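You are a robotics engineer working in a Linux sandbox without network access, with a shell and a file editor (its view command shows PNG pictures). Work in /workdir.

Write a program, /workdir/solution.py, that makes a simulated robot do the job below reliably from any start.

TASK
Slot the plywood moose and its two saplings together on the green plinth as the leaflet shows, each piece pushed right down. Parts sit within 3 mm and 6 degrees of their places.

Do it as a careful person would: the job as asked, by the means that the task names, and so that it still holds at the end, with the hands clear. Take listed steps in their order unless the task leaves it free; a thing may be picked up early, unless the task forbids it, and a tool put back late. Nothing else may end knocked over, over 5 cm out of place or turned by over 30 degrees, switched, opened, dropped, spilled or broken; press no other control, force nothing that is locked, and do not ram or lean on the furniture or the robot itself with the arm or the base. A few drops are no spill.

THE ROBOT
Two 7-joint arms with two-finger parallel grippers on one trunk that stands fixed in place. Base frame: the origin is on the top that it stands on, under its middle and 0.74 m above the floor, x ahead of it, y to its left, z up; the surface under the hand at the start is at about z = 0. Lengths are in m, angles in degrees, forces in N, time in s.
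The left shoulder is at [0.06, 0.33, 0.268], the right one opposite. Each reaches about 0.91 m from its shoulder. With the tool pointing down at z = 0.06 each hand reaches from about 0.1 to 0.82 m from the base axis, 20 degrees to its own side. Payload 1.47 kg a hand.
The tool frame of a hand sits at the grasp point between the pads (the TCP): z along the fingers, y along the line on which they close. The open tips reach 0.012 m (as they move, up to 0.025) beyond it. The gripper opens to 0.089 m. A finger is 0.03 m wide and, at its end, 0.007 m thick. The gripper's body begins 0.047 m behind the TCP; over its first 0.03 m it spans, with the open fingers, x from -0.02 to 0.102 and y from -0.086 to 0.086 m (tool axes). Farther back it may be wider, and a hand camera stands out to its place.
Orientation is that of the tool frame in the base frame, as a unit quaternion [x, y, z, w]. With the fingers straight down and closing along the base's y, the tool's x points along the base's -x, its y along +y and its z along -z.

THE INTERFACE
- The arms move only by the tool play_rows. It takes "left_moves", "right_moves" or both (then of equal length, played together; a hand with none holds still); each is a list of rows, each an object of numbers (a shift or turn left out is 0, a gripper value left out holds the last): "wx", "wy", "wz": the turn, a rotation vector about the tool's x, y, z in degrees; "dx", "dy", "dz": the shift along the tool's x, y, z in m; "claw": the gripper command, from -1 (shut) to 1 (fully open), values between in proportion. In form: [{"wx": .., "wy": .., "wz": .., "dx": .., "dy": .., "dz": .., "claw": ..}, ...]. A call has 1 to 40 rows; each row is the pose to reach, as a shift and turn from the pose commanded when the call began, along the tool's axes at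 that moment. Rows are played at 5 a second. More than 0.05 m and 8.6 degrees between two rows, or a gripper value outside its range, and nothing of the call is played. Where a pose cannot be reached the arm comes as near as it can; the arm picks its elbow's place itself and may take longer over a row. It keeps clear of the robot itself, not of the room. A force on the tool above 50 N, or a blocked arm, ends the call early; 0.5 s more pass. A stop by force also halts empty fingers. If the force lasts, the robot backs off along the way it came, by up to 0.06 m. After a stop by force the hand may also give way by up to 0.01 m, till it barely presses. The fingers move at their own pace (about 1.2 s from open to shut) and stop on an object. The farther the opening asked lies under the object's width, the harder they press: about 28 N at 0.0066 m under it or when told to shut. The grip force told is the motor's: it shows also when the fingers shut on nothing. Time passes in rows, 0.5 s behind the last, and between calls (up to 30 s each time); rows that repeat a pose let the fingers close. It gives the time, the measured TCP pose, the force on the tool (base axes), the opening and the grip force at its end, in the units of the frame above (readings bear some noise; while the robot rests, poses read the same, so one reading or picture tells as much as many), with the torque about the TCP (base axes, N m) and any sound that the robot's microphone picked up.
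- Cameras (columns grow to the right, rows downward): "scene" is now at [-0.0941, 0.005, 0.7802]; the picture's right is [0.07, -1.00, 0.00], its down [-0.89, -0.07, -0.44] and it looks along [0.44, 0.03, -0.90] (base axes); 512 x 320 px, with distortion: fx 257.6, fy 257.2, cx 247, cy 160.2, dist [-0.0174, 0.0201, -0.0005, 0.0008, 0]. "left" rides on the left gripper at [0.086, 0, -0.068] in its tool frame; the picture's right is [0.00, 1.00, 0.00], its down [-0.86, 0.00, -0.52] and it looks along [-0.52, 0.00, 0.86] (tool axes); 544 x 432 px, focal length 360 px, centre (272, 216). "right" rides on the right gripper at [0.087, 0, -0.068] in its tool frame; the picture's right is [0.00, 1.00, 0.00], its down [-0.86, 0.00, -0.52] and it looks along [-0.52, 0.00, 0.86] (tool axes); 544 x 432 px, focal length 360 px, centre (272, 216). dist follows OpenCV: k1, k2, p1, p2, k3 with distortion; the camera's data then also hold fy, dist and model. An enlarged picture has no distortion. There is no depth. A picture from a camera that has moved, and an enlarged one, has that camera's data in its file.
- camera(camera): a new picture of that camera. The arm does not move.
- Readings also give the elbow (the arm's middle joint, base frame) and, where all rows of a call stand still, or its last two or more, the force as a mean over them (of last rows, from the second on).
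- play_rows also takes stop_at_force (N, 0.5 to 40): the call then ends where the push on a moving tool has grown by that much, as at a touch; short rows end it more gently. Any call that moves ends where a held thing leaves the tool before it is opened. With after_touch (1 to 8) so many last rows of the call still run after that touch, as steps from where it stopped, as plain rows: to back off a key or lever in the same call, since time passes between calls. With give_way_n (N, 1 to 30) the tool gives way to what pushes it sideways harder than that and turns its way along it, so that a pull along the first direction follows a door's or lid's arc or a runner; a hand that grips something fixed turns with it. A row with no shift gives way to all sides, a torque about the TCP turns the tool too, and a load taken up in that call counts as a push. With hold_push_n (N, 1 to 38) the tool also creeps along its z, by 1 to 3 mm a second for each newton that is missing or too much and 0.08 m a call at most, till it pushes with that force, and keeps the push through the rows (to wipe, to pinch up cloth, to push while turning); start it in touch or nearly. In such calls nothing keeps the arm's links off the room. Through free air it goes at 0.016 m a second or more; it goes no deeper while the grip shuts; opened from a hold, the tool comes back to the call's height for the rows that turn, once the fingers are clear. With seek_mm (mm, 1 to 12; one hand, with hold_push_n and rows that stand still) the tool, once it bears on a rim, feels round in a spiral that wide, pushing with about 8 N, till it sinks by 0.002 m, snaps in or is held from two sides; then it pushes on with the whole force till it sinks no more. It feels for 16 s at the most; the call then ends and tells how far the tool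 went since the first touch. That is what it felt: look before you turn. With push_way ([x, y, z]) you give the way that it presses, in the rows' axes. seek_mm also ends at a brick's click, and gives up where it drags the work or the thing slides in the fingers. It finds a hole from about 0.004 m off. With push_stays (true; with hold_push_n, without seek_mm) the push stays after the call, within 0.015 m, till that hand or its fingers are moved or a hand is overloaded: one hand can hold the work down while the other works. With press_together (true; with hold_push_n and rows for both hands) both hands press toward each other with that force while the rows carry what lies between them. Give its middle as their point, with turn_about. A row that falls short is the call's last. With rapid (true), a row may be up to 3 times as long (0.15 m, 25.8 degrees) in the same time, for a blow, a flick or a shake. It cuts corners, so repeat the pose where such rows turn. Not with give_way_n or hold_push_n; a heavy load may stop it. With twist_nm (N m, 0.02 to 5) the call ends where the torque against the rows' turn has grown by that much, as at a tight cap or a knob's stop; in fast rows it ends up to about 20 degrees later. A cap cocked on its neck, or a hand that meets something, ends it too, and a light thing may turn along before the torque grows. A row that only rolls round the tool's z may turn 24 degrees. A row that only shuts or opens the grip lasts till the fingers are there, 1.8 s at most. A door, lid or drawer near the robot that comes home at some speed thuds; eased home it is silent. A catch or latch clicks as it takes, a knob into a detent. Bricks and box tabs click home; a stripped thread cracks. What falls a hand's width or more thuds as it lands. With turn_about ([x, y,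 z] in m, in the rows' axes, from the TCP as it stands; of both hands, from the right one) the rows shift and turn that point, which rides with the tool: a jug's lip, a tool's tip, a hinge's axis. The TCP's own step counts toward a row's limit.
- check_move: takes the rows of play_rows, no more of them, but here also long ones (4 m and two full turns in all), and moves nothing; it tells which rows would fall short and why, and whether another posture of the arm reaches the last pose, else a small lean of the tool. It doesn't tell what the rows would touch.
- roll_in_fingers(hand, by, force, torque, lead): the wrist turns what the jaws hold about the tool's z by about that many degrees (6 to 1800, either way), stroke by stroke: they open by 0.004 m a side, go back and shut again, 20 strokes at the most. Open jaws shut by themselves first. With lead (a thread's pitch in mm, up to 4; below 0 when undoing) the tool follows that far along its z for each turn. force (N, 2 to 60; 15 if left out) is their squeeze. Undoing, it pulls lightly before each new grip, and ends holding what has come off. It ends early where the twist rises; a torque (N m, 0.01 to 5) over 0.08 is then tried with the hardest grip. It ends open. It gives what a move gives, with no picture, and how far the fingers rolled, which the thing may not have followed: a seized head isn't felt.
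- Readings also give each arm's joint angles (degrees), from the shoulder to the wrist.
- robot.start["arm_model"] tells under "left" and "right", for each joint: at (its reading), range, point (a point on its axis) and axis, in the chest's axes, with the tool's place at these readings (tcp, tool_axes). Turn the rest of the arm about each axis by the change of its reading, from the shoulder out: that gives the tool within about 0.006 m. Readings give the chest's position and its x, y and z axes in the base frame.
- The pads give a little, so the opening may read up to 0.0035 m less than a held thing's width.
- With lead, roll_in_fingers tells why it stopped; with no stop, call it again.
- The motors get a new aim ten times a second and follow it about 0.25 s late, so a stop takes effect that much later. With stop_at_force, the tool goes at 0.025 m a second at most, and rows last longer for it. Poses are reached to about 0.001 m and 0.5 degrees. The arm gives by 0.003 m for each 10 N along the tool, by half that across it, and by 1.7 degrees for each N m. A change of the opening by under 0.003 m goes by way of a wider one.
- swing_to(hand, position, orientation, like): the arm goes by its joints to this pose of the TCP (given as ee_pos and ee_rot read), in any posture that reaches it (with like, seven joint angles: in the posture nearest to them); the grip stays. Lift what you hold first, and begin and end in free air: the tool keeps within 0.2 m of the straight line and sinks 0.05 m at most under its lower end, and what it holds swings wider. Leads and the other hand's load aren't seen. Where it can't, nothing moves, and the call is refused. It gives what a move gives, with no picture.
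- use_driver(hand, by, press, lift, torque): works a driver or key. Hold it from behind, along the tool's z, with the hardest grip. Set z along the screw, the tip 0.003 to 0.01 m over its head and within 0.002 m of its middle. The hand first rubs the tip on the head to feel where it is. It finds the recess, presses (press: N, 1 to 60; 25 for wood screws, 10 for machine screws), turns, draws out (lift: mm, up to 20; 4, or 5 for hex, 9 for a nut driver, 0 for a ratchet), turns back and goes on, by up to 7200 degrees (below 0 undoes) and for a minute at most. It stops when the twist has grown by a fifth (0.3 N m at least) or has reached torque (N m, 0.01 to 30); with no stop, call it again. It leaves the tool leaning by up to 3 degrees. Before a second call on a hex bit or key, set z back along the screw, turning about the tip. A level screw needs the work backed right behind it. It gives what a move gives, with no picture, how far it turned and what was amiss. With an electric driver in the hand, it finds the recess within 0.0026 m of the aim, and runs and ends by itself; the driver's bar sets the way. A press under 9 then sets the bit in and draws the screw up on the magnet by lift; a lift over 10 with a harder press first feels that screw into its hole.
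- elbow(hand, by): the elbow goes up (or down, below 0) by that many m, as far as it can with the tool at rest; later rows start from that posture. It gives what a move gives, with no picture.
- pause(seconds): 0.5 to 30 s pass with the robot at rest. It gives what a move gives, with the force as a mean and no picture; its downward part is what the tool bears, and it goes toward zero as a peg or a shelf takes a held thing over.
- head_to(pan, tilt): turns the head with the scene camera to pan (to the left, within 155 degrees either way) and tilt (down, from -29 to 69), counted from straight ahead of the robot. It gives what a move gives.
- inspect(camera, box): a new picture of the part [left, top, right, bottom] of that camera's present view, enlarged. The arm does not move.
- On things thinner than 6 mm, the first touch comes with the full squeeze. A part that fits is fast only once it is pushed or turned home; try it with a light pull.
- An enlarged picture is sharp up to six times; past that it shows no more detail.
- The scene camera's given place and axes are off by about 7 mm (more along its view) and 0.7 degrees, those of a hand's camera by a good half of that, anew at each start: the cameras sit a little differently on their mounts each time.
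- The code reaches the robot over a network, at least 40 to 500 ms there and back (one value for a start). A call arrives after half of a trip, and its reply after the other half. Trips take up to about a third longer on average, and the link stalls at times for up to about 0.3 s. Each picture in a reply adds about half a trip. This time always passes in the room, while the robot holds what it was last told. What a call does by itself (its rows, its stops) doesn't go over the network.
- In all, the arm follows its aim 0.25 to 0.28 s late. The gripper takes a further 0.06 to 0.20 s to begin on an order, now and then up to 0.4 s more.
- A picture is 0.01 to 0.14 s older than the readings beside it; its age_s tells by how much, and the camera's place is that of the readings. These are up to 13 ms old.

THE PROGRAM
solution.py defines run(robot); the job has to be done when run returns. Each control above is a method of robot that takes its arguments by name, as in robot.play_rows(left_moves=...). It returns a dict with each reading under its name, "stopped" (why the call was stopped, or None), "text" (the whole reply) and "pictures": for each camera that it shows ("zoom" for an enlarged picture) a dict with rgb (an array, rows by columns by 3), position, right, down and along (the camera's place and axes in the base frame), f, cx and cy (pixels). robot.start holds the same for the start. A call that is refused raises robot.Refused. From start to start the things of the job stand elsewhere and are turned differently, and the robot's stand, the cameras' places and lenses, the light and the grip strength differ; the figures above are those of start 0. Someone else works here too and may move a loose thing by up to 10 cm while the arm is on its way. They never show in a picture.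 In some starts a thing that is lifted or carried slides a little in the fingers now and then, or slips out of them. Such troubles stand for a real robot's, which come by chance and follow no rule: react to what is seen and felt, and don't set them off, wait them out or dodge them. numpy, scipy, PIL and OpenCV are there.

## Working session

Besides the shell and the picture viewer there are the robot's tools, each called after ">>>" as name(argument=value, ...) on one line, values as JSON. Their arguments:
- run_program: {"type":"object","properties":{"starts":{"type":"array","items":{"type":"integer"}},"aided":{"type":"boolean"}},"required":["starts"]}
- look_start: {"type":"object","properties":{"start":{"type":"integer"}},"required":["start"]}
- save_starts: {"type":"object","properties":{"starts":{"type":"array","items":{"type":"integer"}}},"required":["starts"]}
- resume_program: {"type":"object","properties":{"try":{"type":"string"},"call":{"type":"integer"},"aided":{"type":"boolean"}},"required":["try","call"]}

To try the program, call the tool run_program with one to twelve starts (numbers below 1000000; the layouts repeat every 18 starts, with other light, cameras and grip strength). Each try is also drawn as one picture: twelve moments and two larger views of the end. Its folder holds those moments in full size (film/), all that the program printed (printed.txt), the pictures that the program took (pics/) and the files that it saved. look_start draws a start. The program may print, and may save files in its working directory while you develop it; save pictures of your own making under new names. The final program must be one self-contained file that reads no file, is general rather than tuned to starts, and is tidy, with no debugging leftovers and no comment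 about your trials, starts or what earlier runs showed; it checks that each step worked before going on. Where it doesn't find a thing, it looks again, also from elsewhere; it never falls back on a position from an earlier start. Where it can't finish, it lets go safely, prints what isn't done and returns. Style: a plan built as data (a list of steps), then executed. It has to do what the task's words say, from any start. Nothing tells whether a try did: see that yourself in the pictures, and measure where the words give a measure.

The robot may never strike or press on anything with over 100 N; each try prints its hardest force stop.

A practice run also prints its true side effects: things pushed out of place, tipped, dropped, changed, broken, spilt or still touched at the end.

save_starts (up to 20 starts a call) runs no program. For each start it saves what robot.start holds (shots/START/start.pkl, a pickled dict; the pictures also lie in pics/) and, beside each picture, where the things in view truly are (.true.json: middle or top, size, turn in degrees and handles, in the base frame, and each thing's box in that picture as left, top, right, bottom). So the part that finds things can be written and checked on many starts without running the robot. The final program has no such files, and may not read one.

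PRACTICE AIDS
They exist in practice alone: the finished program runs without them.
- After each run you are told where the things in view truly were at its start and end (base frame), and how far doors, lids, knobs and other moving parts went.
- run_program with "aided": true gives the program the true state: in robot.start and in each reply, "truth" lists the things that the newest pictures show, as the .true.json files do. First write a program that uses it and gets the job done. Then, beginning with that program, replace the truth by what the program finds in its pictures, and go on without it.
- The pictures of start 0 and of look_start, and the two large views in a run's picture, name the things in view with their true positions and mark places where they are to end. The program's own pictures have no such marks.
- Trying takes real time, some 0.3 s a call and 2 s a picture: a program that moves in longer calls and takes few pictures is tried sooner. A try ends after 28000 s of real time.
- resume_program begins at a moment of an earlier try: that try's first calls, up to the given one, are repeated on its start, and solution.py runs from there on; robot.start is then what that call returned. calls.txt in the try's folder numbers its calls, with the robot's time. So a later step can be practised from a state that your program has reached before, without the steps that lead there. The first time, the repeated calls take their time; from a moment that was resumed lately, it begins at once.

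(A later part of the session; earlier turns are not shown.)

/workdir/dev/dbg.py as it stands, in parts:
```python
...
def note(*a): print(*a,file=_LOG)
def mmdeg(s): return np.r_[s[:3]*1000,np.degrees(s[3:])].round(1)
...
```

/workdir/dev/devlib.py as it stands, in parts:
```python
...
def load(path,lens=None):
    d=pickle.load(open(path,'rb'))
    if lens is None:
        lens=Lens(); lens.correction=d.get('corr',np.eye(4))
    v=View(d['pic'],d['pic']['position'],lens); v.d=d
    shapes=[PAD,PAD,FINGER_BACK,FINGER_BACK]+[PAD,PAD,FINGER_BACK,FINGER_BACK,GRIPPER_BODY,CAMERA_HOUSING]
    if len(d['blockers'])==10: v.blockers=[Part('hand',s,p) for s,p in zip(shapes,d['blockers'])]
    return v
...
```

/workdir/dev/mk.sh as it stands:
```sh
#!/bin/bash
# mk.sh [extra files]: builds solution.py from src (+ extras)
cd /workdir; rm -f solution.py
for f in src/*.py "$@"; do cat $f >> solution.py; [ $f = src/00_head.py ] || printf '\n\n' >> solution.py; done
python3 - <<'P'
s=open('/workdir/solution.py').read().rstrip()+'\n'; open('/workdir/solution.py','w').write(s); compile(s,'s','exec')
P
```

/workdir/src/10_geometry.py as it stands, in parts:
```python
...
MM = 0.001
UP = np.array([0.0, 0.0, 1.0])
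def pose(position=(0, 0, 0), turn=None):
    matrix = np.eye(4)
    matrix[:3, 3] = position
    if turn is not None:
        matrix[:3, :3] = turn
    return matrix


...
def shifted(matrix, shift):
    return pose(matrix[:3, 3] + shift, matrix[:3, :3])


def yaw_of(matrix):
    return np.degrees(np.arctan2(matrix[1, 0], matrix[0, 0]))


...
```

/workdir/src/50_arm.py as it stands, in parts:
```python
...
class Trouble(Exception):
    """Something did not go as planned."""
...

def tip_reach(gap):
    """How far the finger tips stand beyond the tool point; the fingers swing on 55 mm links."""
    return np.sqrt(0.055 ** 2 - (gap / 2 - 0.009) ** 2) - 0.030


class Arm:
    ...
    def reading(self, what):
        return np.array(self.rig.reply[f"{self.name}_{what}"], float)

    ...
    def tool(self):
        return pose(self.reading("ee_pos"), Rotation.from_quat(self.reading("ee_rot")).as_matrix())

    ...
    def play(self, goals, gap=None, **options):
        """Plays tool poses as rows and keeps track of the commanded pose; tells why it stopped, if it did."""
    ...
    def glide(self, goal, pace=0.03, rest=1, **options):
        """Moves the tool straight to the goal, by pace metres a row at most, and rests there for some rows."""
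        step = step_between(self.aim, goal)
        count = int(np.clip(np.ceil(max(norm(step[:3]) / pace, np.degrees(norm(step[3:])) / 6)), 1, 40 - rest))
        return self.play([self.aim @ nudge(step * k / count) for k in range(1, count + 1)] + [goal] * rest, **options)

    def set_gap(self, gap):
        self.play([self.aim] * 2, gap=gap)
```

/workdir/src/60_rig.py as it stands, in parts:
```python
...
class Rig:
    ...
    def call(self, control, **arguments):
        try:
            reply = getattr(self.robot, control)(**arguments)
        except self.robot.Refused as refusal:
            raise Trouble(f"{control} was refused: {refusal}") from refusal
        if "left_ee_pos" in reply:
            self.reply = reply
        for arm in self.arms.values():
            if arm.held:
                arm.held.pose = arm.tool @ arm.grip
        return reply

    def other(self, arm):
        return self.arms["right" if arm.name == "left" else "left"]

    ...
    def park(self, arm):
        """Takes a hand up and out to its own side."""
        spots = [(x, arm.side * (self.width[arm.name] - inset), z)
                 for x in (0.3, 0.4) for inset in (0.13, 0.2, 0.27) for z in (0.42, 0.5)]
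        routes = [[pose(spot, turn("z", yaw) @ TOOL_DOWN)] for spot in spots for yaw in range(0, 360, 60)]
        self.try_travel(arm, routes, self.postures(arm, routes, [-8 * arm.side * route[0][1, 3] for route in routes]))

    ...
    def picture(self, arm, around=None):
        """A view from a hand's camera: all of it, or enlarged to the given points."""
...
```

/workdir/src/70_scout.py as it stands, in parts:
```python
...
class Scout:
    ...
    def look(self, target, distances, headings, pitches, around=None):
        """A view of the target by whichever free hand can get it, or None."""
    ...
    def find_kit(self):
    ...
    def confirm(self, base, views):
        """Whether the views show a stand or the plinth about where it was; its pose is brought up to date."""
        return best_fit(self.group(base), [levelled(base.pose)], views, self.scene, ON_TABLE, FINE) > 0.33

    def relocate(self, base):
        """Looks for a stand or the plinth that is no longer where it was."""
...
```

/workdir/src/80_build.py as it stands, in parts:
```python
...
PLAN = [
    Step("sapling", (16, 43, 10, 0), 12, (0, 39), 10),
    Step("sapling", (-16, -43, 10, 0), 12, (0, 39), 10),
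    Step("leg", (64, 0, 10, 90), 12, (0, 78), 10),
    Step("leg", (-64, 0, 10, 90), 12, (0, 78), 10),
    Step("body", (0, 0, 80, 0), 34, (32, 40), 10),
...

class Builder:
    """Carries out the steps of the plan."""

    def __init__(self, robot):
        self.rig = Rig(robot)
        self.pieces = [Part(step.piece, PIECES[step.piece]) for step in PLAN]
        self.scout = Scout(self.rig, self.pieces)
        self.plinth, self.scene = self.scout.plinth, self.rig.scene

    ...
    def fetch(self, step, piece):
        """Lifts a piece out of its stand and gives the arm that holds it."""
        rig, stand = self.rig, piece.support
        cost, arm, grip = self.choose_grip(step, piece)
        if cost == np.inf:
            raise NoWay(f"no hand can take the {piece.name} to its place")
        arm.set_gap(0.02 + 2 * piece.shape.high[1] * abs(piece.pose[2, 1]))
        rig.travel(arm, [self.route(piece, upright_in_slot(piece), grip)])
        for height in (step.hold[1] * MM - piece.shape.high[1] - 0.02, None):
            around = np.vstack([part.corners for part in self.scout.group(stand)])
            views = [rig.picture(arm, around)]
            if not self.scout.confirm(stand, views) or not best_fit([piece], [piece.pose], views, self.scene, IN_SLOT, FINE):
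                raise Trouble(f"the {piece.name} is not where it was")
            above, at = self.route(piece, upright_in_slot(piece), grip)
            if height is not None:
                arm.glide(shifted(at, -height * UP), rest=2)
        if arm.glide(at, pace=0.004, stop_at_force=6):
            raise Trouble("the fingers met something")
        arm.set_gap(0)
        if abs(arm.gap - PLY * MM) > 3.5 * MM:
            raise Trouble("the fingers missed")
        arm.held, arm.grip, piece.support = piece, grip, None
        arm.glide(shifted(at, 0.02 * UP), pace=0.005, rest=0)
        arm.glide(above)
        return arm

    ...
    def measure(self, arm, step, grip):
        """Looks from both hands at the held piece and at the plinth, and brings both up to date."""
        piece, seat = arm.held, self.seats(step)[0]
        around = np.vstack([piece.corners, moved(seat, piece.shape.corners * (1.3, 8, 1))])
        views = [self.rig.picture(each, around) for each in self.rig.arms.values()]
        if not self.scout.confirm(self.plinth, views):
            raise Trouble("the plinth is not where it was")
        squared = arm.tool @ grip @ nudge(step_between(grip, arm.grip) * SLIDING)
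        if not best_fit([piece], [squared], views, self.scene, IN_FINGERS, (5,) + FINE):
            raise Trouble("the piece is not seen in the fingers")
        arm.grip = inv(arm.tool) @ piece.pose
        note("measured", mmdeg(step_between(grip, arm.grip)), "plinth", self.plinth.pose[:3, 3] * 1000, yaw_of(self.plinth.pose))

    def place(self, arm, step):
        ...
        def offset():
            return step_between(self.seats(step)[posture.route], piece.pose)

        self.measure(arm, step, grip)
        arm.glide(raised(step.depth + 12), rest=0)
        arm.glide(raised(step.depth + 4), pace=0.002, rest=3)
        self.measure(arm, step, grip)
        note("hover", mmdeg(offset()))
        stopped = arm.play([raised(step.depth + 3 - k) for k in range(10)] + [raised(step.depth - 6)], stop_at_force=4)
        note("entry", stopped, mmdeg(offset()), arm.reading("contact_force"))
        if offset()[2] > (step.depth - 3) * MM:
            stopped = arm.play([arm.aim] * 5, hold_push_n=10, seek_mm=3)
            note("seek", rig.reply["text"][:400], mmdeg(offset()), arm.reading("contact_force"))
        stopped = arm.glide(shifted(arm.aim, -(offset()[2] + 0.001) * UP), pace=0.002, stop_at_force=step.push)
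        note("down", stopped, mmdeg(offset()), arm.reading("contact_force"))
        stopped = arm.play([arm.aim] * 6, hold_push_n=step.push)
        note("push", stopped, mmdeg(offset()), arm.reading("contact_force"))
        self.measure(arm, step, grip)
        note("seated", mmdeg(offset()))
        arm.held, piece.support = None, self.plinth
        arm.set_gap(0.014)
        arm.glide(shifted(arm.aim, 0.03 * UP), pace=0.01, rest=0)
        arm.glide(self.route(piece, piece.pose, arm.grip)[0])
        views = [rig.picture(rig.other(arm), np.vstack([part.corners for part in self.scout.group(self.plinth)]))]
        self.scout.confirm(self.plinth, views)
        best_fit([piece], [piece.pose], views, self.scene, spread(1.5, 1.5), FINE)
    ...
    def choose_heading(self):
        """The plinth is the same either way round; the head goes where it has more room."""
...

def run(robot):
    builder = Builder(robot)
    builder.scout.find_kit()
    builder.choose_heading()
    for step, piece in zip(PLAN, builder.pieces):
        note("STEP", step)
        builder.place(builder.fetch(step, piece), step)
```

```bash
cd /workdir; python3 - <<'P'
import re
s=open('src/60_rig.py').read()
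s=s.replace('''        for arm in self.arms.values():
            if arm.held:
                arm.held.pose = arm.tool @ arm.grip
        return reply
''','''        for arm in self.arms.values():
            if arm.held:
                arm.held.pose = arm.tool @ arm.grip
                if arm.gap < 2 * MM:
                    raise Dropped(f"the {arm.held.name} slipped out of the fingers")
        return reply
''')
open('src/60_rig.py','w').write(s)
s=open('src/50_arm.py').read()
s=s.replace('''def tip_reach(gap):''','''class Dropped(Trouble):
    """A piece has left the fingers."""


def tip_reach(gap):''')
open('src/50_arm.py','w').write(s)
s=open('src/80_build.py').read()
s=s.replace(''', 10),\n''',''', 5),\n''').replace(''', 3),\n''',''', 2),\n''')
s=s.replace('''        stopped = arm.glide(shifted(arm.aim, -(offset()[2] + 0.001) * UP), pace=0.002, stop_at_force=step.push)
        note("down", stopped, mmdeg(offset()), arm.reading("contact_force"))
        stopped = arm.play([arm.aim] * 6, hold_push_n=step.push)
        note("push", stopped, mmdeg(offset()), arm.reading("contact_force"))
''','''        stopped = arm.glide(shifted(arm.aim, -(offset()[2] + 0.001) * UP), pace=0.002, rest=3, stop_at_force=step.push + 2)
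        note("down", stopped and stopped[:20], mmdeg(offset()), arm.reading("contact_force"))
        stopped = arm.play([arm.aim] * 6, hold_push_n=step.push)
        note("push", stopped and stopped[:20], mmdeg(offset()), arm.reading("contact_force"))
''').replace('note("entry", stopped,','note("entry", stopped and stopped[:20],').replace('rig.reply["text"][:400]','stopped')
s=s.replace('''        if not self.scout.confirm(self.plinth, views):
            raise Trouble("the plinth is not where it was")''','''        if not self.scout.confirm(self.plinth, views):
            raise Moved(self.plinth)''')
s=s.replace('''            if not self.scout.confirm(stand, views) or not best_fit''','''            if not self.scout.confirm(stand, views):
                raise Moved(stand)
            if not best_fit''')
s=s.replace('''class Builder:''','''class Moved(Trouble):
    pass


class Builder:''')
s=s[:s.index('def run(robot)')]+'''def run(robot):
    builder = Builder(robot)
    rig = builder.rig
    builder.scout.find_kit()
    builder.choose_heading()
    for step, piece in zip(PLAN, builder.pieces):
        note("STEP", step)
        keep(builder)
        for attempt in range(3):
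            try:
                arm = next((arm for arm in rig.arms.values() if arm.held), None) or builder.fetch(step, piece)
                builder.place(arm, step)
                break
            except Dropped as trouble:
                note("DROPPED", trouble, piece.pose[:3, 3], rig.reply["t"])
                keep(builder)
                for arm in rig.arms.values():
                    if arm.held:
                        arm.held = None
                        arm.aim = arm.tool
                        rig.picture(arm)
                        arm.glide(shifted(arm.aim, 0.05 * UP))
                    arm.aim, arm.sweep = arm.tool, arm.sweep[:0]
                builder.scene.remove(piece)
                for heading in (0, 90, 180, 270):
                    builder.scout.look((*piece.pose[:2, 3], 0.02), (0.4, 0.48), heading + np.array([0, 25, -25]), (60, 75))
                if step.piece in ("leg", "body"):
                    return
                break
            except Trouble as trouble:
                note("TROUBLE", repr(trouble))
                for arm in rig.arms.values():
                    arm.aim, arm.sweep = arm.tool, arm.sweep[:0]
                    if not arm.held and arm.gap < 0.012:
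                        arm.set_gap(0.014)
                    if arm.tool[2, 3] < 0.3:
                        arm.glide(shifted(arm.aim, 0.07 * UP), pace=0.005)
                if isinstance(trouble, Moved):
                    builder.scout.relocate(trouble.args[0])
        else:
            return
    for heading in (70, 110, 250, 290):
        builder.scout.look(builder.plinth.pose[:3, 3] + 0.1 * UP, (0.36, 0.44), yaw_of(builder.plinth.pose) + heading + np.array([0, 15, -15]), (25, 40, 55))
    for arm in rig.arms.values():
        rig.park(arm)
'''
open('src/80_build.py','w').write(s)
s=open('dev/dbg.py').read()
s+='''
def keep(b):
    parts=[b.plinth]+b.scout.stands+b.pieces
    d=dict(call=_n[1],parts=[(p.name,p.pose,parts.index(p.support) if p.support else None,p in b.scene) for p in parts],width=b.rig.width,front=b.rig.front,
      arms={n:(a.lens.correction,a.lens.cast,a.aim,parts.index(a.held) if a.held else None,a.grip) for n,a in b.rig.arms.items()},
      start={k:v for k,v in b.rig.robot.start.items() if k in('arm_model','chest position')})
    pickle.dump(d,open(f'state{_n[1]:03d}.pkl','wb'))
'''
open('dev/dbg.py','w').write(s)
P
dev/mk.sh dev/dbg.py; grep -n "Step(" src/80_build.py | head -20
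```

```text
7:    Step("sapling", (16, 43, 10, 0), 12, (0, 39), 5),
8:    Step("sapling", (-16, -43, 10, 0), 12, (0, 39), 5),
9:    Step("leg", (64, 0, 10, 90), 12, (0, 78), 5),
10:    Step("leg", (-64, 0, 10, 90), 12, (0, 78), 5),
11:    Step("body", (0, 0, 80, 0), 34, (32, 40), 5),
12:    Step("belly rib", (-32, 0, 84, 90), 50, (0, 57), 5),
13:    Step("belly rib", (0, 0, 84, 90), 51, (0, 57), 5),
14:    Step("shoulder rib", (32, 0, 78, 90), 68, (0, 72), 5),
15:    Step("scarf", (92, 0, 110, 90), 44, (0, 51), 2),
16:    Step("muzzle", (158, 0, 118, 90), 37, (0, 42), 2),
17:    Step("antlers", (124, 0, 132, 90), 34, (0, 38), 2),
```

>>> run_program(starts=[0,1])

```text
start 0: the program ran to its end; ended at 328 s after 198 calls; force stops 0; side effects: pressed on wall right with the arm or base; picture: runs/012_start0/film.png
truly, at the start (base frame, m): oval plinth middle [0.202, 0.037, 0.011], turned 75.0 degrees; leg piece middle [0.238, 0.364, 0.064], turned -75.0 degrees; leg piece middle [0.267, 0.253, 0.064], turned -75.0 degrees; belly rib middle [0.247, 0.331, 0.046], turned -75.0 degrees; belly rib middle [0.276, 0.22, 0.046], turned -75.0 degrees; shoulder rib middle [0.256, 0.294, 0.055], turned -75.0 degrees; moose scarf middle [0.323, -0.193, 0.043], turned -68.0 degrees; antler piece middle [0.367, -0.299, 0.056], turned -68.0 degrees; moose muzzle middle [0.352, -0.264, 0.038], turned -68.0 degrees; fir sapling middle [0.309, -0.158, 0.044], turned -68.0 degrees; fir sapling middle [0.338, -0.228, 0.044], turned -68.0 degrees; moose body middle [0.396, 0.039, 0.055], turned -70.0 degrees; leaflet middle [0.584, 0.017, 0.133], turned -92.0 degrees; narrow slotted holder middle [0.387, 0.063, 0.013], turned -70.0 degrees; slotted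 holder middle [0.338, -0.228, 0.013], turned -68.0 degrees; slotted holder middle [0.256, 0.294, 0.013], turned -75.0 degrees
truly, at the end (base frame, m): oval plinth middle [0.199, 0.037, 0.011], turned 75.0 degrees; leg piece middle [0.238, 0.364, 0.064], turned -75.0 degrees; leg piece middle [0.183, -0.025, 0.062], turned -105.0 degrees; belly rib middle [0.247, 0.331, 0.046], turned -75.0 degrees; belly rib middle [0.276, 0.221, 0.046], turned -75.0 degrees; shoulder rib middle [0.256, 0.294, 0.055], turned -75.0 degrees; moose scarf middle [0.323, -0.193, 0.043], turned -68.0 degrees; antler piece middle [0.366, -0.298, 0.056], turned -68.0 degrees; moose muzzle middle [0.352, -0.263, 0.038], turned -68.0 degrees; fir sapling middle [0.161, 0.063, 0.042], turned -15.0 degrees; fir sapling middle [0.236, 0.011, 0.042], turned -15.0 degrees; moose body middle [0.396, 0.039, 0.055], turned -70.0 degrees; slotted holder middle [0.256, 0.294, 0.013], turned -75.0 degrees; slotted holder middle [0.338, -0.228, 0.013], turned -68.0 degrees; narrow slotted holder middle [0.387, 0.063, 0.013], turned -70.0 degrees

start 1: the program ran to its end; ended at 388 s after 235 calls; force stops 0; side effects: moose rib0 is still touched; picture: runs/012_start1/film.png
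truly, at the start (base frame, m): oval plinth middle [0.267, 0.065, 0.011], turned 88.0 degrees; leg piece middle [0.197, 0.415, 0.064], turned -71.0 degrees; leg piece middle [0.234, 0.307, 0.064], turned -71.0 degrees; belly rib middle [0.208, 0.383, 0.046], turned -71.0 degrees; belly rib middle [0.244, 0.275, 0.046], turned -71.0 degrees; shoulder rib middle [0.22, 0.347, 0.055], turned -71.0 degrees; moose scarf middle [0.381, -0.147, 0.043], turned -83.0 degrees; antler piece middle [0.394, -0.26, 0.056], turned -83.0 degrees; moose muzzle middle [0.39, -0.222, 0.038], turned -83.0 degrees; fir sapling middle [0.377, -0.109, 0.044], turned -83.0 degrees; fir sapling middle [0.386, -0.185, 0.044], turned -83.0 degrees; moose body middle [0.402, 0.169, 0.055], turned -108.0 degrees; slotted holder middle [0.386, -0.185, 0.013], turned -83.0 degrees; leaflet middle [0.61, 0.031, 0.133], turned -88.0 degrees; narrow slotted holder middle [0.41, 0.194, 0.013], turned -108.0 degrees; slotted holder middle [0.22, 0.347, 0.013], turned -71.0 degrees
truly, at the end (base frame, m): oval plinth middle [0.265, 0.065, 0.011], turned 88.0 degrees; leg piece middle [0.268, 0.129, 0.062], turned 88.0 degrees; leg piece middle [0.263, 0.001, 0.062], turned -92.0 degrees; belly rib middle [0.209, 0.382, 0.304], turned -71.0 degrees; belly rib middle [0.267, 0.097, 0.118], turned -91.0 degrees; shoulder rib middle [0.22, 0.347, 0.055], turned -71.0 degrees; moose scarf middle [0.381, -0.147, 0.043], turned -83.0 degrees; antler piece middle [0.394, -0.26, 0.056], turned -83.0 degrees; moose muzzle middle [0.39, -0.222, 0.038], turned -83.0 degrees; fir sapling middle [0.223, 0.083, 0.042], turned -2.0 degrees; fir sapling middle [0.308, 0.048, 0.042], turned -2.0 degrees; moose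 body middle [0.264, 0.019, 0.123], turned -92.0 degrees; slotted holder middle [0.22, 0.347, 0.013], turned -71.0 degrees; road deck middle [0.34, -0.415, 0.007], turned 2.0 degrees; bridge pier middle [0.375, -0.5, 0.023], turned -98.0 degrees; slotted holder middle [0.386, -0.184, 0.013], turned -83.0 degrees
```

```bash
cd /workdir; cut -c1-200 runs/012_start0/log.txt | grep -v "^  \[.*fit.*0\.[5-9]"; 
```

```text
  [1] t=2/2 swing right [ 0.399 -0.2    0.497] [   1.   18.   20.   48.    8.  144. -153.] off 0.0 
  [4] t=6/5 swing left [0.394 0.22  0.497] [  27.    5.  -26.   67.   24.  133. -137.] off 6.0 
  [7] t=11/11 swing left [0.186 0.04  0.22 ] [  14.  -29.   37.  139.   29.   79. -143.] off 3.0 
  [10] t=15/15 swing left [ 0.199 -0.025  0.21 ] [ 26. -22.  39. 137.  16.  60. -35.] off 1.0 
  [13] t=19/19 swing left [0.264 0.04  0.21 ] [ 12. -29.  39. 141.  19.  62.  39.] off 1.0 
  [16] t=22/22 swing left [0.199 0.105 0.21 ] [ 10. -55.  40. 152.  31.  78. 118.] off 0.0 
  [19] t=26/26 swing left [0.3  0.34 0.42] [-42. -47.  20. 119.  15. 105.  95.] off 1.0 
  [20] t=28/27 swing right [0.14  0.067 0.21 ] [ 56. -12.  21. 132.   6.  60. -82.] off 1.0 
  [23] t=34/32 swing right [ 0.199 -0.025  0.21 ] [ 20. -33.  41. 143.  22.  66. 136.] off 1.0 
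  [26] t=38/35 swing right [0.264 0.04  0.21 ] [ 39.  -9.  22. 129.   3.  59.  59.] off 2.0 
  [29] t=41/37 swing right [0.227 0.099 0.21 ] [ 45.  -2.  24. 122.   0.  58.   3.] off 4.0 
  calibrate True [(array([-3.3, -0.4,  2.4, -0.1,  0.4,  0.2]), array([-0.046, -0.015,  0.015], dtype=float32)), (array([-3.5,  3. , -4.7, -0. ,  0.1, -0.3]), array([-0.028, -0.041, -0.022], dtype=flo
  [32] t=47/45 swing right [ 0.405 -0.175  0.265] [  2. -21.  19. 131.   8.  68. -20.] off 1.0 
  [35] t=50/47 swing right [ 0.422 -0.216  0.265] [ -4. -21.  19. 130.   7.  68.   4.] off 1.0 
  identify [('antlers', 0.72), ('muzzle', 0.5), ('sapling', 0.61), ('scarf', 0.68), ('sapling', 0.7)]
  identify [('antlers', 0.72), ('muzzle', 0.49), ('sapling', 0.61), ('scarf', 0.68)]
  identify [('muzzle', 0.5), ('sapling', 0.59), ('scarf', 0.68), ('sapling', 0.69)]
  [38] t=70/73 swing left [0.455 0.114 0.265] [  8.  -6.  20. 117.   1.  68.  63.] off 0.0 
  [41] t=72/76 swing left [0.47  0.073 0.265] [ 11.   1.  22. 110.  -1.  68.  38.] off 2.0 
  identify [('body', 0.71)]
  [43] fit holder 1 v [13, 14] 0.00 (0.13)
  [43] fit holder 1 v [13, 14] 0.00 (0.09)
  [43] fit rack 1 v [2] 0.42 [-0.3  1.5  0.1 -0.  -0.   0.2]
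  [44] t=79/83 swing left [0.33  0.338 0.265] [-26. -46.  19. 146.  14.  77.  14.] off 1.0 
  [47] t=81/86 swing left [0.341 0.295 0.265] [-18. -43.  19. 145.  13.  75.  -7.] off 1.0 
  [49] fit rack 1 v [15, 16] 0.30 [-0.4  0.3  0.3 -0.  -0.   1.1]
  identify [('belly rib', 0.26), ('shoulder rib', 0.35), ('belly rib', 0.48)]
  [49] fit rack 1 v [15, 16] 0.27 [-1.1  2.   0.2  0.   0.   1. ]
  identify [('leg', 0.53), ('shoulder rib', 0.72), ('belly rib', 0.72), ('leg', 0.63)]
  [49] fit rack 1 v [15, 16] 0.00 (0.14)
  [50] t=91/97 swing left [0.261 0.    0.497] [ 12. -35.  40. 103.  -2.  84.  50.] off 0.0 
  [53] t=100/104 swing left [0.266 0.43  0.497] [  16.  -36.  -11.  102.  156.  -87. -148.] off 172.0 
  [56] t=105/109 swing right [ 0.3   -0.381  0.497] [-20. -40.  20. 110. -19. 105.  80.] off 1.0 
  [59] t=110/114 swing left [0.408 0.061 0.769] [  40.  -34.    3.  111.   73.    5. -116.] off 2.0 
  [60] t=114/116 swing left [0.239 0.22  0.497] [  45.  -20.  -20.   90.   11.  136. -146.] off 1.0 
  [63] t=118/121 swing right [ 0.291 -0.22   0.49 ] [-20. -52.  20. 113.  17. 100.   0.] off 2.0 
  [66] t=122/125 swing right [ 0.321 -0.2    0.497] [-10. -57.  20. 122.  13.  82.   8.] off 1.0 
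  [69] t=126/129 swing left [0.269 0.2   0.49 ] [  55.  -25.  -20.   93.    2.  123. -141.] off 1.0 
  [72] t=131/134 swing left [0.209 0.    0.49 ] [  61.   -8.   -5.   81.   14.  115. -119.] off 5.0 
  [75] t=137/140 swing left [0.261 0.45  0.497] [-57. -56.  -1. 122.  25.  95. -51.] off 3.0 
  [78] t=141/144 swing right [ 0.266 -0.4    0.497] [ -5. -64.  -0. 126. -12.  89.  22.] off 1.0 
  [81] t=146/150 swing left [0.291 0.22  0.49 ] [-20. -52.  19. 113.  17. 100.   1.] off 2.0 
  [83] fit rack 1 v [27] 0.00 (0.16)
  [84] t=150/154 swing right [ 0.291 -0.22   0.49 ] [-20. -52.  20. 113.  17. 101.   1.] off 2.0 
STEP Step(piece='sapling', seat=(16, 43, 10, 0), depth=12, hold=(0, 39), push=5)
  [88] t=157/162 swing right [ 0.338 -0.228  0.194] [ -1. -35.  19. 152.  12.  62. -14.] off 1.0 
  [96] t=169/176 swing right [0.239 0.01  0.194] [ 40. -15.  21. 138.   7.  57. -18.] off 1.0 
  [97] t=172/180 swing left [0.373 0.022 0.174] [ 15.  12.  24. 112.  12.  75.  39.] off 4.0 
measured [ 0.3 -0.3  1.4  0.1  0.3  0. ] plinth [200.951  36.728   0.099] -104.84680197697776
measured [ 0.9 -0.6  0.6  0.1 -0.2  0.1] plinth [201.292  36.675   0.373] -104.94194952436195
hover [ 0.7  0.1 14.9 -0.  -0.3 -0.1]
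  [105] stopped play_rows stopped in row 7 (right hand): the force on the tool changed by as much as was asked; the commanded pose now lies on the row's line, as far along as the tool got
entry stopped in row 7 (ri [ 0.3  0.  11.3 -0.1 -0.4  0. ] [0.  0.1 0. ]
  [106] stopped play_rows stopped in row 5 (right hand): it sank and bears again, or is held from two sides; the commanded pose is now the measured one
seek stopped in row 5 (right hand): it sank and bears again, or is held from two sides; the commanded pose is now the measured one [ 0.4 -1.6 -0.5  1.  -0.3 -0.1] [-0.4 -0.7  1. ]
down None [ 0.1 -1.5 -0.5  1.  -0.3 -0.1] [ 0.1 -1.4  2.3]
push None [-0.1 -1.4 -0.6  1.  -0.3 -0.1] [-0.8 -1.7  6. ]
measured [ 0.8 -0.5  0.9  0.1 -0.2  0.1] plinth [199.411  36.814   0.009] -105.14801109028777
seated [-0.7  0.5  0.1  1.  -0.2  0.1]
released [-0.5  0.  -0.4  0.9  0.3  0.2]
STEP Step(piece='sapling', seat=(-16, -43, 10, 0), depth=12, hold=(0, 39), push=5)
  [116] t=196/216 swing right [ 0.208 -0.049  0.221] [ 33. -33.  25. 145.  15.  66.  -8.] off 1.0 
  [117] t=198/217 swing right [ 0.309 -0.157  0.194] [ 13. -34.  20. 151.  13.  61.   1.] off 0.0 
  [125] t=210/230 swing right [ 0.25  -0.077  0.24 ] [ 27. -34.  28. 143.   6.  69. -14.] off 1.0 
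  [126] t=211/232 swing right [0.163 0.064 0.194] [ 53. -10.  22. 133.   4.  56.  -3.] off 2.0 
  [127] t=212/234 swing left [0.325 0.077 0.14 ] [ 10.  11.  22. 121.  17.  79.  29.] off 2.0 
measured [ 0.9 -0.7  1.   0.1 -0.   0. ] plinth [199.773  37.28    0.048] -104.95778397647005
measured [ 0.3 -0.6  0.4  0.2  0.4  0.1] plinth [199.563  37.148   0.042] -105.0270024670539
hover [-0.3  0.6 15.1  0.1  0.3 -0. ]
  [135] stopped play_rows stopped in row 6 (right hand): the force on the tool changed by as much as was asked; the commanded pose now lies on the row's line, as far along as the tool got
entry stopped in row 6 (ri [-0.5  0.7 12.4  0.1  0.3 -0. ] [0.9 0.3 0. ]
  [136] stopped play_rows stopped in row 5 (right hand): it sank and bears again, or is held from two sides; the commanded pose is now the measured one
seek stopped in row 5 (right hand): it sank and bears again, or is held from two sides; the commanded pose is now the measured one [ 0.6 -2.1  0.1  0.3  0.5  0.2] [0.  0.7 2. ]
down None [ 0.5 -2.1  0.1  0.2  0.4  0.2] [ 0.7 -0.7  2.5]
push None [ 0.3 -2.1  0.1  0.2  0.4  0.2] [-0.7 -1.4  5.2]
measured [ 0.2 -0.3  0.4  0.1  0.3  0. ] plinth [197.518  37.719  -0.008] -104.5029688618661
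seated [-0.2  0.5  0.2  0.1  0.3 -0.4]
released [ 0.5 -0.8 -0.4  0.9  0.2  0.2]
STEP Step(piece='leg', seat=(64, 0, 10, 90), depth=12, hold=(0, 78), push=5)
  [146] t=239/266 swing left [0.266 0.258 0.249] [-10. -59.  20. 154.  18.  83.  15.] off 1.0 
  [154] t=252/282 swing right [ 0.4  -0.34  0.42] [-31. -26.  20. 108.   9.  96. -11.] off 1.0 
  [155] t=255/286 swing left [ 0.182 -0.025  0.233] [ 48. -20.  21. 135.   8.  64.  50.] off 1.0 
  [156] t=257/289 swing right [ 0.254 -0.176  0.142] [-12. -35.  20. 164.  48.  73.  44.] off 1.0 
measured [ 0.7 -0.8  0.   0.2 -0.   0.1] plinth [198.022  37.997   0.339] -104.52034439497157
measured [ 0.5 -0.8 -0.4  0.2 -0.2  0.1] plinth [198.323  38.149   0.36 ] -104.61591389474876
hover [-0.4  1.  16.1  0.2 -0.1  0.4]
  [164] stopped play_rows stopped in row 7 (left hand): the force on the tool changed by as much as was asked; the commanded pose now lies on the row's line, as far along as the tool got
entry stopped in row 7 (le [ 0.1  0.  11.6  0.1 -0.2 -0.2] [ 0.6 -0.1  0.2]
  [165] stopped play_rows stopped in row 5 (left hand): it sank and bears again, or is held from two sides; the commanded pose is now the measured one
seek stopped in row 5 (left hand): it sank and bears again, or is held from two sides; the commanded pose is now the measured one [-0.6  0.6 -0.2 -0.9 -0.2  0.3] [-0.9  2.2  1.4]
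down None [-0.6  0.7 -0.1 -0.9 -0.2  0.3] [-0.6  1.8  0.3]
push None [-0.6  0.9 -0.2 -1.1 -0.2  0.3] [-0.5  3.   4.4]
measured [ 0.2 -0.9 -0.4  0.2  0.1  0.1] plinth [198.977  37.787   0.443] -104.34811606398677
seated [ 0.1  0.6 -0.3 -1.2  0.2 -0.1]
released [ 0.4  0.7  0.  -0.1  0.1 -0.8]
STEP Step(piece='leg', seat=(-64, 0, 10, 90), depth=12, hold=(0, 78), push=5)
  [175] t=282/324 swing left [0.552 0.127 0.428] [ 41. -21. -11. 128. 109.   0.  39.] off 3.0 
  [176] t=285/325 swing left [0.236 0.369 0.233] [ 36. -35. -30. 144. 162. -69.  32.] off 1.0 
  [180] stopped play_rows stopped in row 1 (left hand): the arm was blocked (forearm on something outside); the commanded pose is now the measured one
TROUBLE Trouble('the fingers met something')
  [184] t=299/339 swing left [0.237 0.368 0.233] [ 35. -34. -29. 143. 163. -68.  32.] off 1.0 
  [188] stopped play_rows stopped in row 1 (left hand): the arm was blocked (forearm on something outside); the commanded pose is now the measured one
TROUBLE Trouble('the fingers met something')
  [192] t=313/351 swing left [0.236 0.368 0.233] [ 35. -34. -29. 143. 163. -68.  32.] off 2.0 
  [194] stopped play_rows stopped in row 1 (left hand): the arm was blocked (forearm on something outside); the commanded pose is now the measured one
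  [196] stopped play_rows stopped in row 13 (left hand): the arm was blocked (forearm on something outside); the commanded pose is now the measured one
TROUBLE Trouble('the fingers met something')
```

```bash
cd /workdir; cut -c1-200 runs/012_start1/log.txt | awk '/STEP.*leg/{f=1} f' | grep -v "stopped play_rows"
```

```text
STEP Step(piece='leg', seat=(64, 0, 10, 90), depth=12, hold=(0, 78), push=5)
  [107] t=183/205 swing left [0.237 0.313 0.249] [  30.  -56.  -21.  152.  -10.   92. -142.] off 1.0 
  [108] fit rack 6 v [35] 0.76 [-0.1  0.1 -0.3  0.   0.  -0.1]
  [108] fit leg 1 v [35] 0.56 [-0.1  0.1 -0.   0.1 -0.2 -0.2]
  [110] fit rack 6 v [36] 0.70 [-0.1 -0.3  0.2  0.  -0.  -0. ]
  [110] fit leg 1 v [36] 0.58 [-0.  -0.1  0.1 -0.   0.  -0.2]
  [115] t=197/220 swing right [ 0.4  -0.34  0.42] [-31. -26.  20. 108.   9.  96. -12.] off 1.0 
  [116] t=199/223 swing left [0.268 0.001 0.232] [  53.  -10.   -0.  126.   10.   72. -133.] off 0.0 
  [117] t=201/227 swing right [ 0.308 -0.13   0.176] [  4. -30.  20. 154.  40.  60.  70.] off 0.0 
  [120] fit plinth 3 v [37, 38] 0.58 [-0.1  0.1  0.6 -0.   0.  -0.2]
  [120] fit leg 1 v [37, 38] 0.62 [ 1.2 -0.1 -0.4 -0.  -0.7 -0.1]
measured [ 1.2 -0.1 -0.4 -0.  -0.7 -0.1] plinth [264.977  65.424   0.123] -91.62646351457622
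  [124] fit plinth 3 v [39, 40] 0.66 [ 0.2  0.2  0.1 -0.  -0.  -0.1]
  [124] fit leg 1 v [39, 40] 0.49 [-0.3  0.2  0.6 -0.   0.4 -0.1]
measured [ 1.   0.1  0.2 -0.  -0.2 -0.2] plinth [265.181  65.176   0.253] -91.73668236931275
hover [ 0.1  0.2 16.5 -0.1  0.3  0.2]
entry stopped in row 6 (le [-1.2 -0.1 11.9 -0.1  0.3  0.2] [ 0.2 -0.2 -0.8]
seek stopped in row 5 (left hand): it sank and bears again, or is held from two sides; the commanded pose is now the measured one [ 1.  -0.1  0.1 -0.  -0.3 -0.3] [ 1.1  0.  -0.1]
down None [ 1.   0.3 -0.  -0.  -0.3 -0.3] [0.5 0.4 1.9]
push None [ 1.1  0.6 -0.  -0.2 -0.3 -0.2] [0.5 1.6 4.6]
  [130] fit plinth 3 v [41, 42] 0.71 [-0.1 -0.2  0.  -0.   0.  -0.2]
  [130] fit leg 1 v [41, 42] 0.52 [-0.1 -0.3 -0.2 -0.1  0.1 -0. ]
measured [ 0.8 -0.2  0.1 -0.1 -0.1 -0.2] plinth [264.991  65.269   0.273] -91.90147641439961
seated [ 0.6  0.4 -0.2 -0.3 -0.1 -0.1]
  [134] fit plinth 4 v [43] 0.62 [ 0.4  0.1  0.1 -0.  -0.   0.1]
  [134] fit leg 1 v [43] 0.52 [ 0.3 -1.  -0.2 -0.1 -0.1 -1.1]
released [ 0.9 -0.6 -0.4 -0.4 -0.3 -1.1]
STEP Step(piece='leg', seat=(-64, 0, 10, 90), depth=12, hold=(0, 78), push=5)
  [136] t=229/260 swing left [0.201 0.421 0.232] [-58. -58.  20. 155.  11.  92. 149.] off 1.0 
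  [137] fit rack 5 v [44] 0.69 [ 0.   0.1  0.3 -0.   0.1  0.1]
  [137] fit leg 1 v [44] 0.54 [ 0.   0.   0.   0.  -0.1  0.2]
  [139] fit rack 5 v [45] 0.71 [ 0.1 -0.2 -0.3 -0.  -0.   0. ]
  [139] fit leg 1 v [45] 0.65 [ 0.2 -0.  -0.  -0.  -0.1  0.1]
  [144] t=243/275 swing left [0.262 0.129 0.246] [ 26. -50.  21. 154.   9.  65.  36.] off 1.0 
  [145] t=245/277 swing right [ 0.31  -0.003  0.177] [ 23. -14.  21. 143.  38.  46.  89.] off 1.0 
  [148] fit plinth 4 v [46, 47] 0.53 [-0.4  0.   0.   0.1  0.   0.2]
  [148] fit leg 1 v [46, 47] 0.74 [ 0.5  0.1 -0.4  0.1 -0.5  0. ]
measured [ 0.5  0.1 -0.4  0.1 -0.5  0. ] plinth [265.09   65.227   0.382] -91.65993699726288
  [152] fit plinth 4 v [48, 49] 0.67 [-0.2 -0.2 -0.3 -0.  -0.  -0.2]
  [152] fit leg 1 v [48, 49] 0.80 [-0.7 -0.1 -0.3  0.   0.3  0.1]
measured [-0.2 -0.  -0.7  0.1 -0.2  0.1] plinth [264.856  65.4     0.11 ] -91.8227348209605
hover [-0.3 -0.5 16.3  0.   0.4  0.2]
entry stopped in row 7 (le [ 1.2  0.  12.1  0.2 -0.2  0.3] [ 0.   0.3 -0.2]
seek stopped in row 5 (left hand): it sank and bears again, or is held from two sides; the commanded pose is now the measured one [ 1.  -0.2  0.7  0.7  0.9 -0.1] [-1.5  1.1  1.3]
down None [ 1.1 -0.6  0.7  0.7  0.8 -0.2] [-2.1  1.9  4.8]
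push None [ 1.  -0.7  0.7  0.7  0.8 -0.2] [-2.3  1.6  5. ]
  [158] fit plinth 4 v [50, 51] 0.69 [-0.2  0.1 -0.   0.  -0.  -0.2]
  [158] fit leg 1 v [50, 51] 0.73 [-0.3  0.2 -0.1  0.   0.3 -0.1]
measured [-0.5  0.2 -0.8  0.1  0.1 -0. ] plinth [264.965  65.612   0.065] -91.97702868231896
seated [ 0.4 -0.7  0.6  0.7  1.1 -0.1]
  [162] fit plinth 5 v [52] 0.63 [ 0.6 -0.   0.2 -0.   0.   0.2]
  [162] fit leg 1 v [52] 0.59 [-0.2  1.3 -1.2 -0.9 -1.  -0.3]
released [ 0.2  0.6 -0.5 -0.1  0.1 -0.5]
STEP Step(piece='body', seat=(0, 0, 80, 0), depth=34, hold=(32, 40), push=5)
  [164] t=270/312 swing left [0.406 0.183 0.208] [ 21. -17.   2. 138.   0.  59.  94.] off 2.0 
  [165] fit holder 2 v [53] 0.60 [-0.2  0.2 -0.1  0.   0.   0.1]
  [165] fit body 1 v [53] 0.54 [-0.1  0.   0.   0.  -0.1 -0. ]
  [167] fit holder 2 v [54] 0.69 [-0.6 -0.3 -0.  -0.  -0.  -0. ]
  [167] fit body 1 v [54] 0.63 [-0. -0. -0. -0. -0.  0.]
  [172] t=284/327 swing right [ 0.4  -0.34  0.42] [-30. -26.  20. 108.   9.  96. 109.] off 0.0 
  [173] t=286/330 swing left [0.264 0.033 0.209] [ 52. -20.   3. 140.   1.  60. 143.] off 3.0 
  [174] t=290/335 swing right [0.39  0.106 0.264] [ 25.  40.  39.  62.  -8. 104.  42.] off 1.0 
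  [177] fit plinth 5 v [55, 56] 0.52 [ 0.2  0.1 -0.3 -0.   0.1  0. ]
  [177] fit body 1 v [55, 56] 0.73 [-0.6 -0.1 -0.1 -0.  -0.2 -0.1]
measured [-0.6 -0.1 -0.1 -0.  -0.2 -0.1] plinth [265.01   64.861  -0.036] -91.70265894243988
  [181] fit plinth 5 v [57, 58] 0.50 [-0.1  0.1  0.1  0.  -0.   0.1]
  [181] fit body 1 v [57, 58] 0.70 [-0.1 -0.2  0.1 -0.1  0.1  0.1]
measured [-0.6 -0.3  0.  -0.2 -0.2 -0. ] plinth [265.066  64.997   0.04 ] -91.63143069768579
hover [-0.5  0.1 38.3 -0.   0.3 -0.2]
entry None [-0.1  0.2 28.5  0.1 -0.1  0. ] [-0.4 -0.3 -0.4]
down None [ 0.5  0.3  0.3  0.1 -0.1 -0.1] [-1.2  1.2  4.5]
push None [ 0.3  0.2  0.2  0.1 -0.1 -0.1] [-0.3  0.2  4.5]
  [186] fit plinth 5 v [59, 60] 0.45 [-0.2  0.2  0.1  0.  -0.1  0.3]
  [186] fit body 1 v [59, 60] 0.63 [-0.2  0.  -0.  -0.   0.1 -0.1]
measured [-0.8 -0.2  0.  -0.2 -0.  -0.1] plinth [265.243  65.197   0.103] -91.37362466719993
seated [ 0.5  0.1  0.1  0.   0.1 -0.4]
  [190] fit plinth 6 v [61] 0.54 [-0.  -0.2 -0.1 -0.  -0.   0. ]
  [190] fit body 1 v [61] 0.70 [-0.1 -0.2 -0.1 -0.3 -0.   0.1]
released [ 0.4 -0.1  0.  -0.3  0.  -0.4]
STEP Step(piece='belly rib', seat=(-32, 0, 84, 90), depth=50, hold=(0, 57), push=5)
  [192] t=318/374 swing left [0.213 0.168 0.296] [ 31. -46.   6. 142.   9.  92. -93.] off 0.0 
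  [193] t=320/375 swing left [0.249 0.277 0.277] [   9.  -48.   -0.  146.    5.   93. -152.] off 1.0 
  [194] fit rack 4 v [62] 0.77 [ 0.2  0.2 -0.4  0.  -0.  -0.1]
  [194] fit belly rib 1 v [62] 0.71 [-0.1  0.1 -0.   0.2 -0.   0.1]
  [196] fit rack 4 v [63] 0.86 [-0.2 -0.4  0.1  0.   0.   0. ]
  [196] fit belly rib 1 v [63] 0.83 [ 0.2  0.1 -0.   0.1 -0.  -0.1]
  [201] t=332/388 swing left [0.271 0.097 0.277] [  42.  -24.   -0.  131.    8.   82. -141.] off 0.0 
  [202] t=334/391 swing right [0.414 0.01  0.555] [  7. -13.  20.  88.  34.  79.  85.] off 2.0 
  [203] t=337/393 swing right [ 0.31  -0.033  0.288] [ 13. -26.  21. 134.  35.  69.  91.] off 1.0 
  [206] fit plinth 6 v [64, 65] 0.65 [-0.1  0.  -0.3 -0.   0.1 -0. ]
  [206] fit belly rib 1 v [64, 65] 0.70 [ 0.7  0.   0.9 -0.  -0.2 -0. ]
measured [ 0.7  0.   0.9 -0.  -0.2 -0. ] plinth [265.096  65.318  -0.232] -91.4076965803333
  [210] fit plinth 6 v [66, 67] 0.71 [0.2 0.4 0.6 0.  0.  0. ]
  [210] fit belly rib 1 v [66, 67] 0.79 [ 0.2  0.1 -0.1  0.1  0.2  0. ]
measured [ 0.9  0.1  0.8  0.  -0.  -0. ] plinth [265.481  65.109   0.326] -91.36465384397967
hover [ 0.3 -0.1 53.9  0.2  0.2  0.1]
entry None [-0.9 -0.5 43.9  0.2  0.2  0.1] [ 0.   0.1 -0.9]
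down None [-0.5 -0.2  0.2  0.2  0.1  0.1] [-0.4 -0.1  2.2]
push None [-0.7  0.3 -0.   0.2  0.2 -0. ] [-0.5  0.3  6.6]
  [215] fit plinth 6 v [68, 69] 0.74 [ 0.2  0.3  0.1  0.  -0.  -0.1]
  [215] fit belly rib 1 v [68, 69] 0.63 [-0.3  0.  -0.  -0.  -0.2  0. ]
measured [ 0.6  0.1  0.7 -0.  -0.2  0. ] plinth [265.777  64.94    0.39 ] -91.4464993898996
seated [-0.6  0.2 -0.1  0.1 -0.1  0.1]
  [219] fit plinth 7 v [70] 0.71 [-0.5 -0.4 -0.4 -0.1 -0.  -0.2]
  [219] fit belly rib 1 v [70] 0.86 [ 0.2 -0.1  0.6 -0.7 -0.4  0.2]
released [-0.4  0.   0.5 -0.6 -0.5  0.3]
STEP Step(piece='belly rib', seat=(0, 0, 84, 90), depth=51, hold=(0, 57), push=5)
  [221] t=364/426 swing left [0.545 0.432 0.286] [  30.  -26.  -39.  149.   42.    1. -132.] off 4.0 
  [222] t=367/428 swing left [0.209 0.383 0.212] [  35.  -41.  -30.  150.  158.  -68. -142.] off 3.0 
  [223] fit rack 3 v [71] 0.75 [ 0.1  0.4  0.4 -0.  -0.   0. ]
  [223] fit belly rib 1 v [71] 0.92 [-0.1 -0.3  0.  -0.3  0.1 -0.1]
  [225] fit rack 3 v [72] 0.72 [-0.2 -0.3  0.   0.   0.   0. ]
  [225] fit belly rib 1 v [72] 0.93 [-0.  -0.   0.   0.   0.1 -0.1]
  [230] t=379/439 swing right [ 0.4  -0.34  0.42] [-30. -26.  20. 108.   8.  96. 109.] off 0.0 
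  [231] REFUSED swing_to swing_to was refused: it found no way there; nothing moved
TROUBLE Trouble('swing_to was refused: it found no way there; nothing moved')
  [233] REFUSED swing_to swing_to was refused: it found no way there; nothing moved
TROUBLE Trouble('swing_to was refused: it found no way there; nothing moved')
  [235] REFUSED swing_to swing_to was refused: it found no way there; nothing moved
TROUBLE Trouble('swing_to was refused: it found no way there; nothing moved')
```

```bash
cd /workdir; cat dev/feas.py dev/mock.py dev/layouts.py; python3 - <<'P'
import pickle
s=pickle.load(open('shots/0/start.pkl','rb'))
m=s['arm_model']['left']
for k in m: print(k,m[k])
P
```

```text
import sys,time; sys.path.insert(0,'dev')
from devlib import *
from mock import Mock
for s in range(18):
    b=Builder(Mock(s)); G=truth_groups(s); t=time.time()
    b.plinth.pose=G['plinth'][0].pose; b.scene.append(b.plinth)
    for k in ('rackL','rackR','holder'):
        st=G[k][0]; b.scout.stands.append(st)
        for q in G[k][1:]:
            p=next(p for p in b.pieces if p.name==q.name and not p.support); p.pose,p.support=q.pose,st
        b.scene.extend(b.scout.group(st)); b.scout.widen_room(st)
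    b.choose_heading(); out=[]
    for step,p in zip(PLAN,b.pieces):
        try:
            c,arm,g=b.choose_grip(step,p); out.append(f"{arm.name[0]}{np.degrees(np.arccos(min(1,-g[2,2]))):02.0f}:{c:4.1f}")
        except NoWay: out.append('XXX')
        p.pose=b.seats(step)[0]; p.support=b.plinth
    print(s,f'{yaw_of(b.plinth.pose):5.0f}',' '.join(out),f'{time.time()-t:.1f}s')
import pickle, numpy as np
class Mock:
    class Refused(Exception): pass
    def __init__(s,n): s.start=pickle.load(open(f'/workdir/shots/{n}/start.pkl','rb'))
import json,numpy as np
def layout(s):
    th={}
    for c in ['scene','left','right']:
        for t in json.load(open(f'/workdir/shots/{s}/pics/000_{c}.true.json'))['things']:
            th[(t['name'],tuple(t['centre']))]=t
    th=list(th.values())
    L={}
    for t in th:
        if t['name']=='oval plinth': L['plinth']=(*t['centre'][:2],t['yaw'])
        if t['name']=='moose body': L['body']=(*t['centre'][:2],t['yaw'])
        if t['name']=='shoulder rib': L['rackL']=(*t['centre'][:2],t['yaw'])
        if t['name']=='leaflet': L['leaflet']=(*t['centre'][:2],t['yaw'])
        if t['name']=='moose scarf':
            a=np.radians(t['yaw']); L['rackR']=(t['centre'][0]+.038*np.cos(a),t['centre'][1]+.038*np.sin(a),t['yaw'])
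    return L,th
at [39.2, -15.74, -14.54, 122.96, -4.1, 72.34, -153.58]
range [[-175.0, 175.0], [-116.0, 118.0], [-175.0, 175.0], [-3.0, 181.0], [-175.0, 175.0], [-95.0, 178.0], [-175.0, 175.0]]
point [[0.06, 0.33, 0.0], [0.06, 0.33, 0.0], [-0.0016, 0.3802, 0.2821], [0.0446, 0.3595, 0.2958], [0.3604, 0.2088, 0.2656], [0.3604, 0.2088, 0.2656], [0.4284, 0.175, 0.1686]]
axis [[0.0, 0.0, -1.0], [0.632, 0.775, 0.0], [0.2102, -0.1714, -0.9625], [0.4245, 0.9029, -0.0681], [-0.8533, 0.424, 0.3033], [0.445, 0.8955, 0.0], [0.0, 0.0, 1.0]]
slides [False, False, False, False, False, False, False]
tcp [0.4284, 0.175, 0.0188]
tool_axes [[-1.0, 0.0, 0.0], [0.0, 1.0, 0.0], [0.0, 0.0, -1.0]]
```

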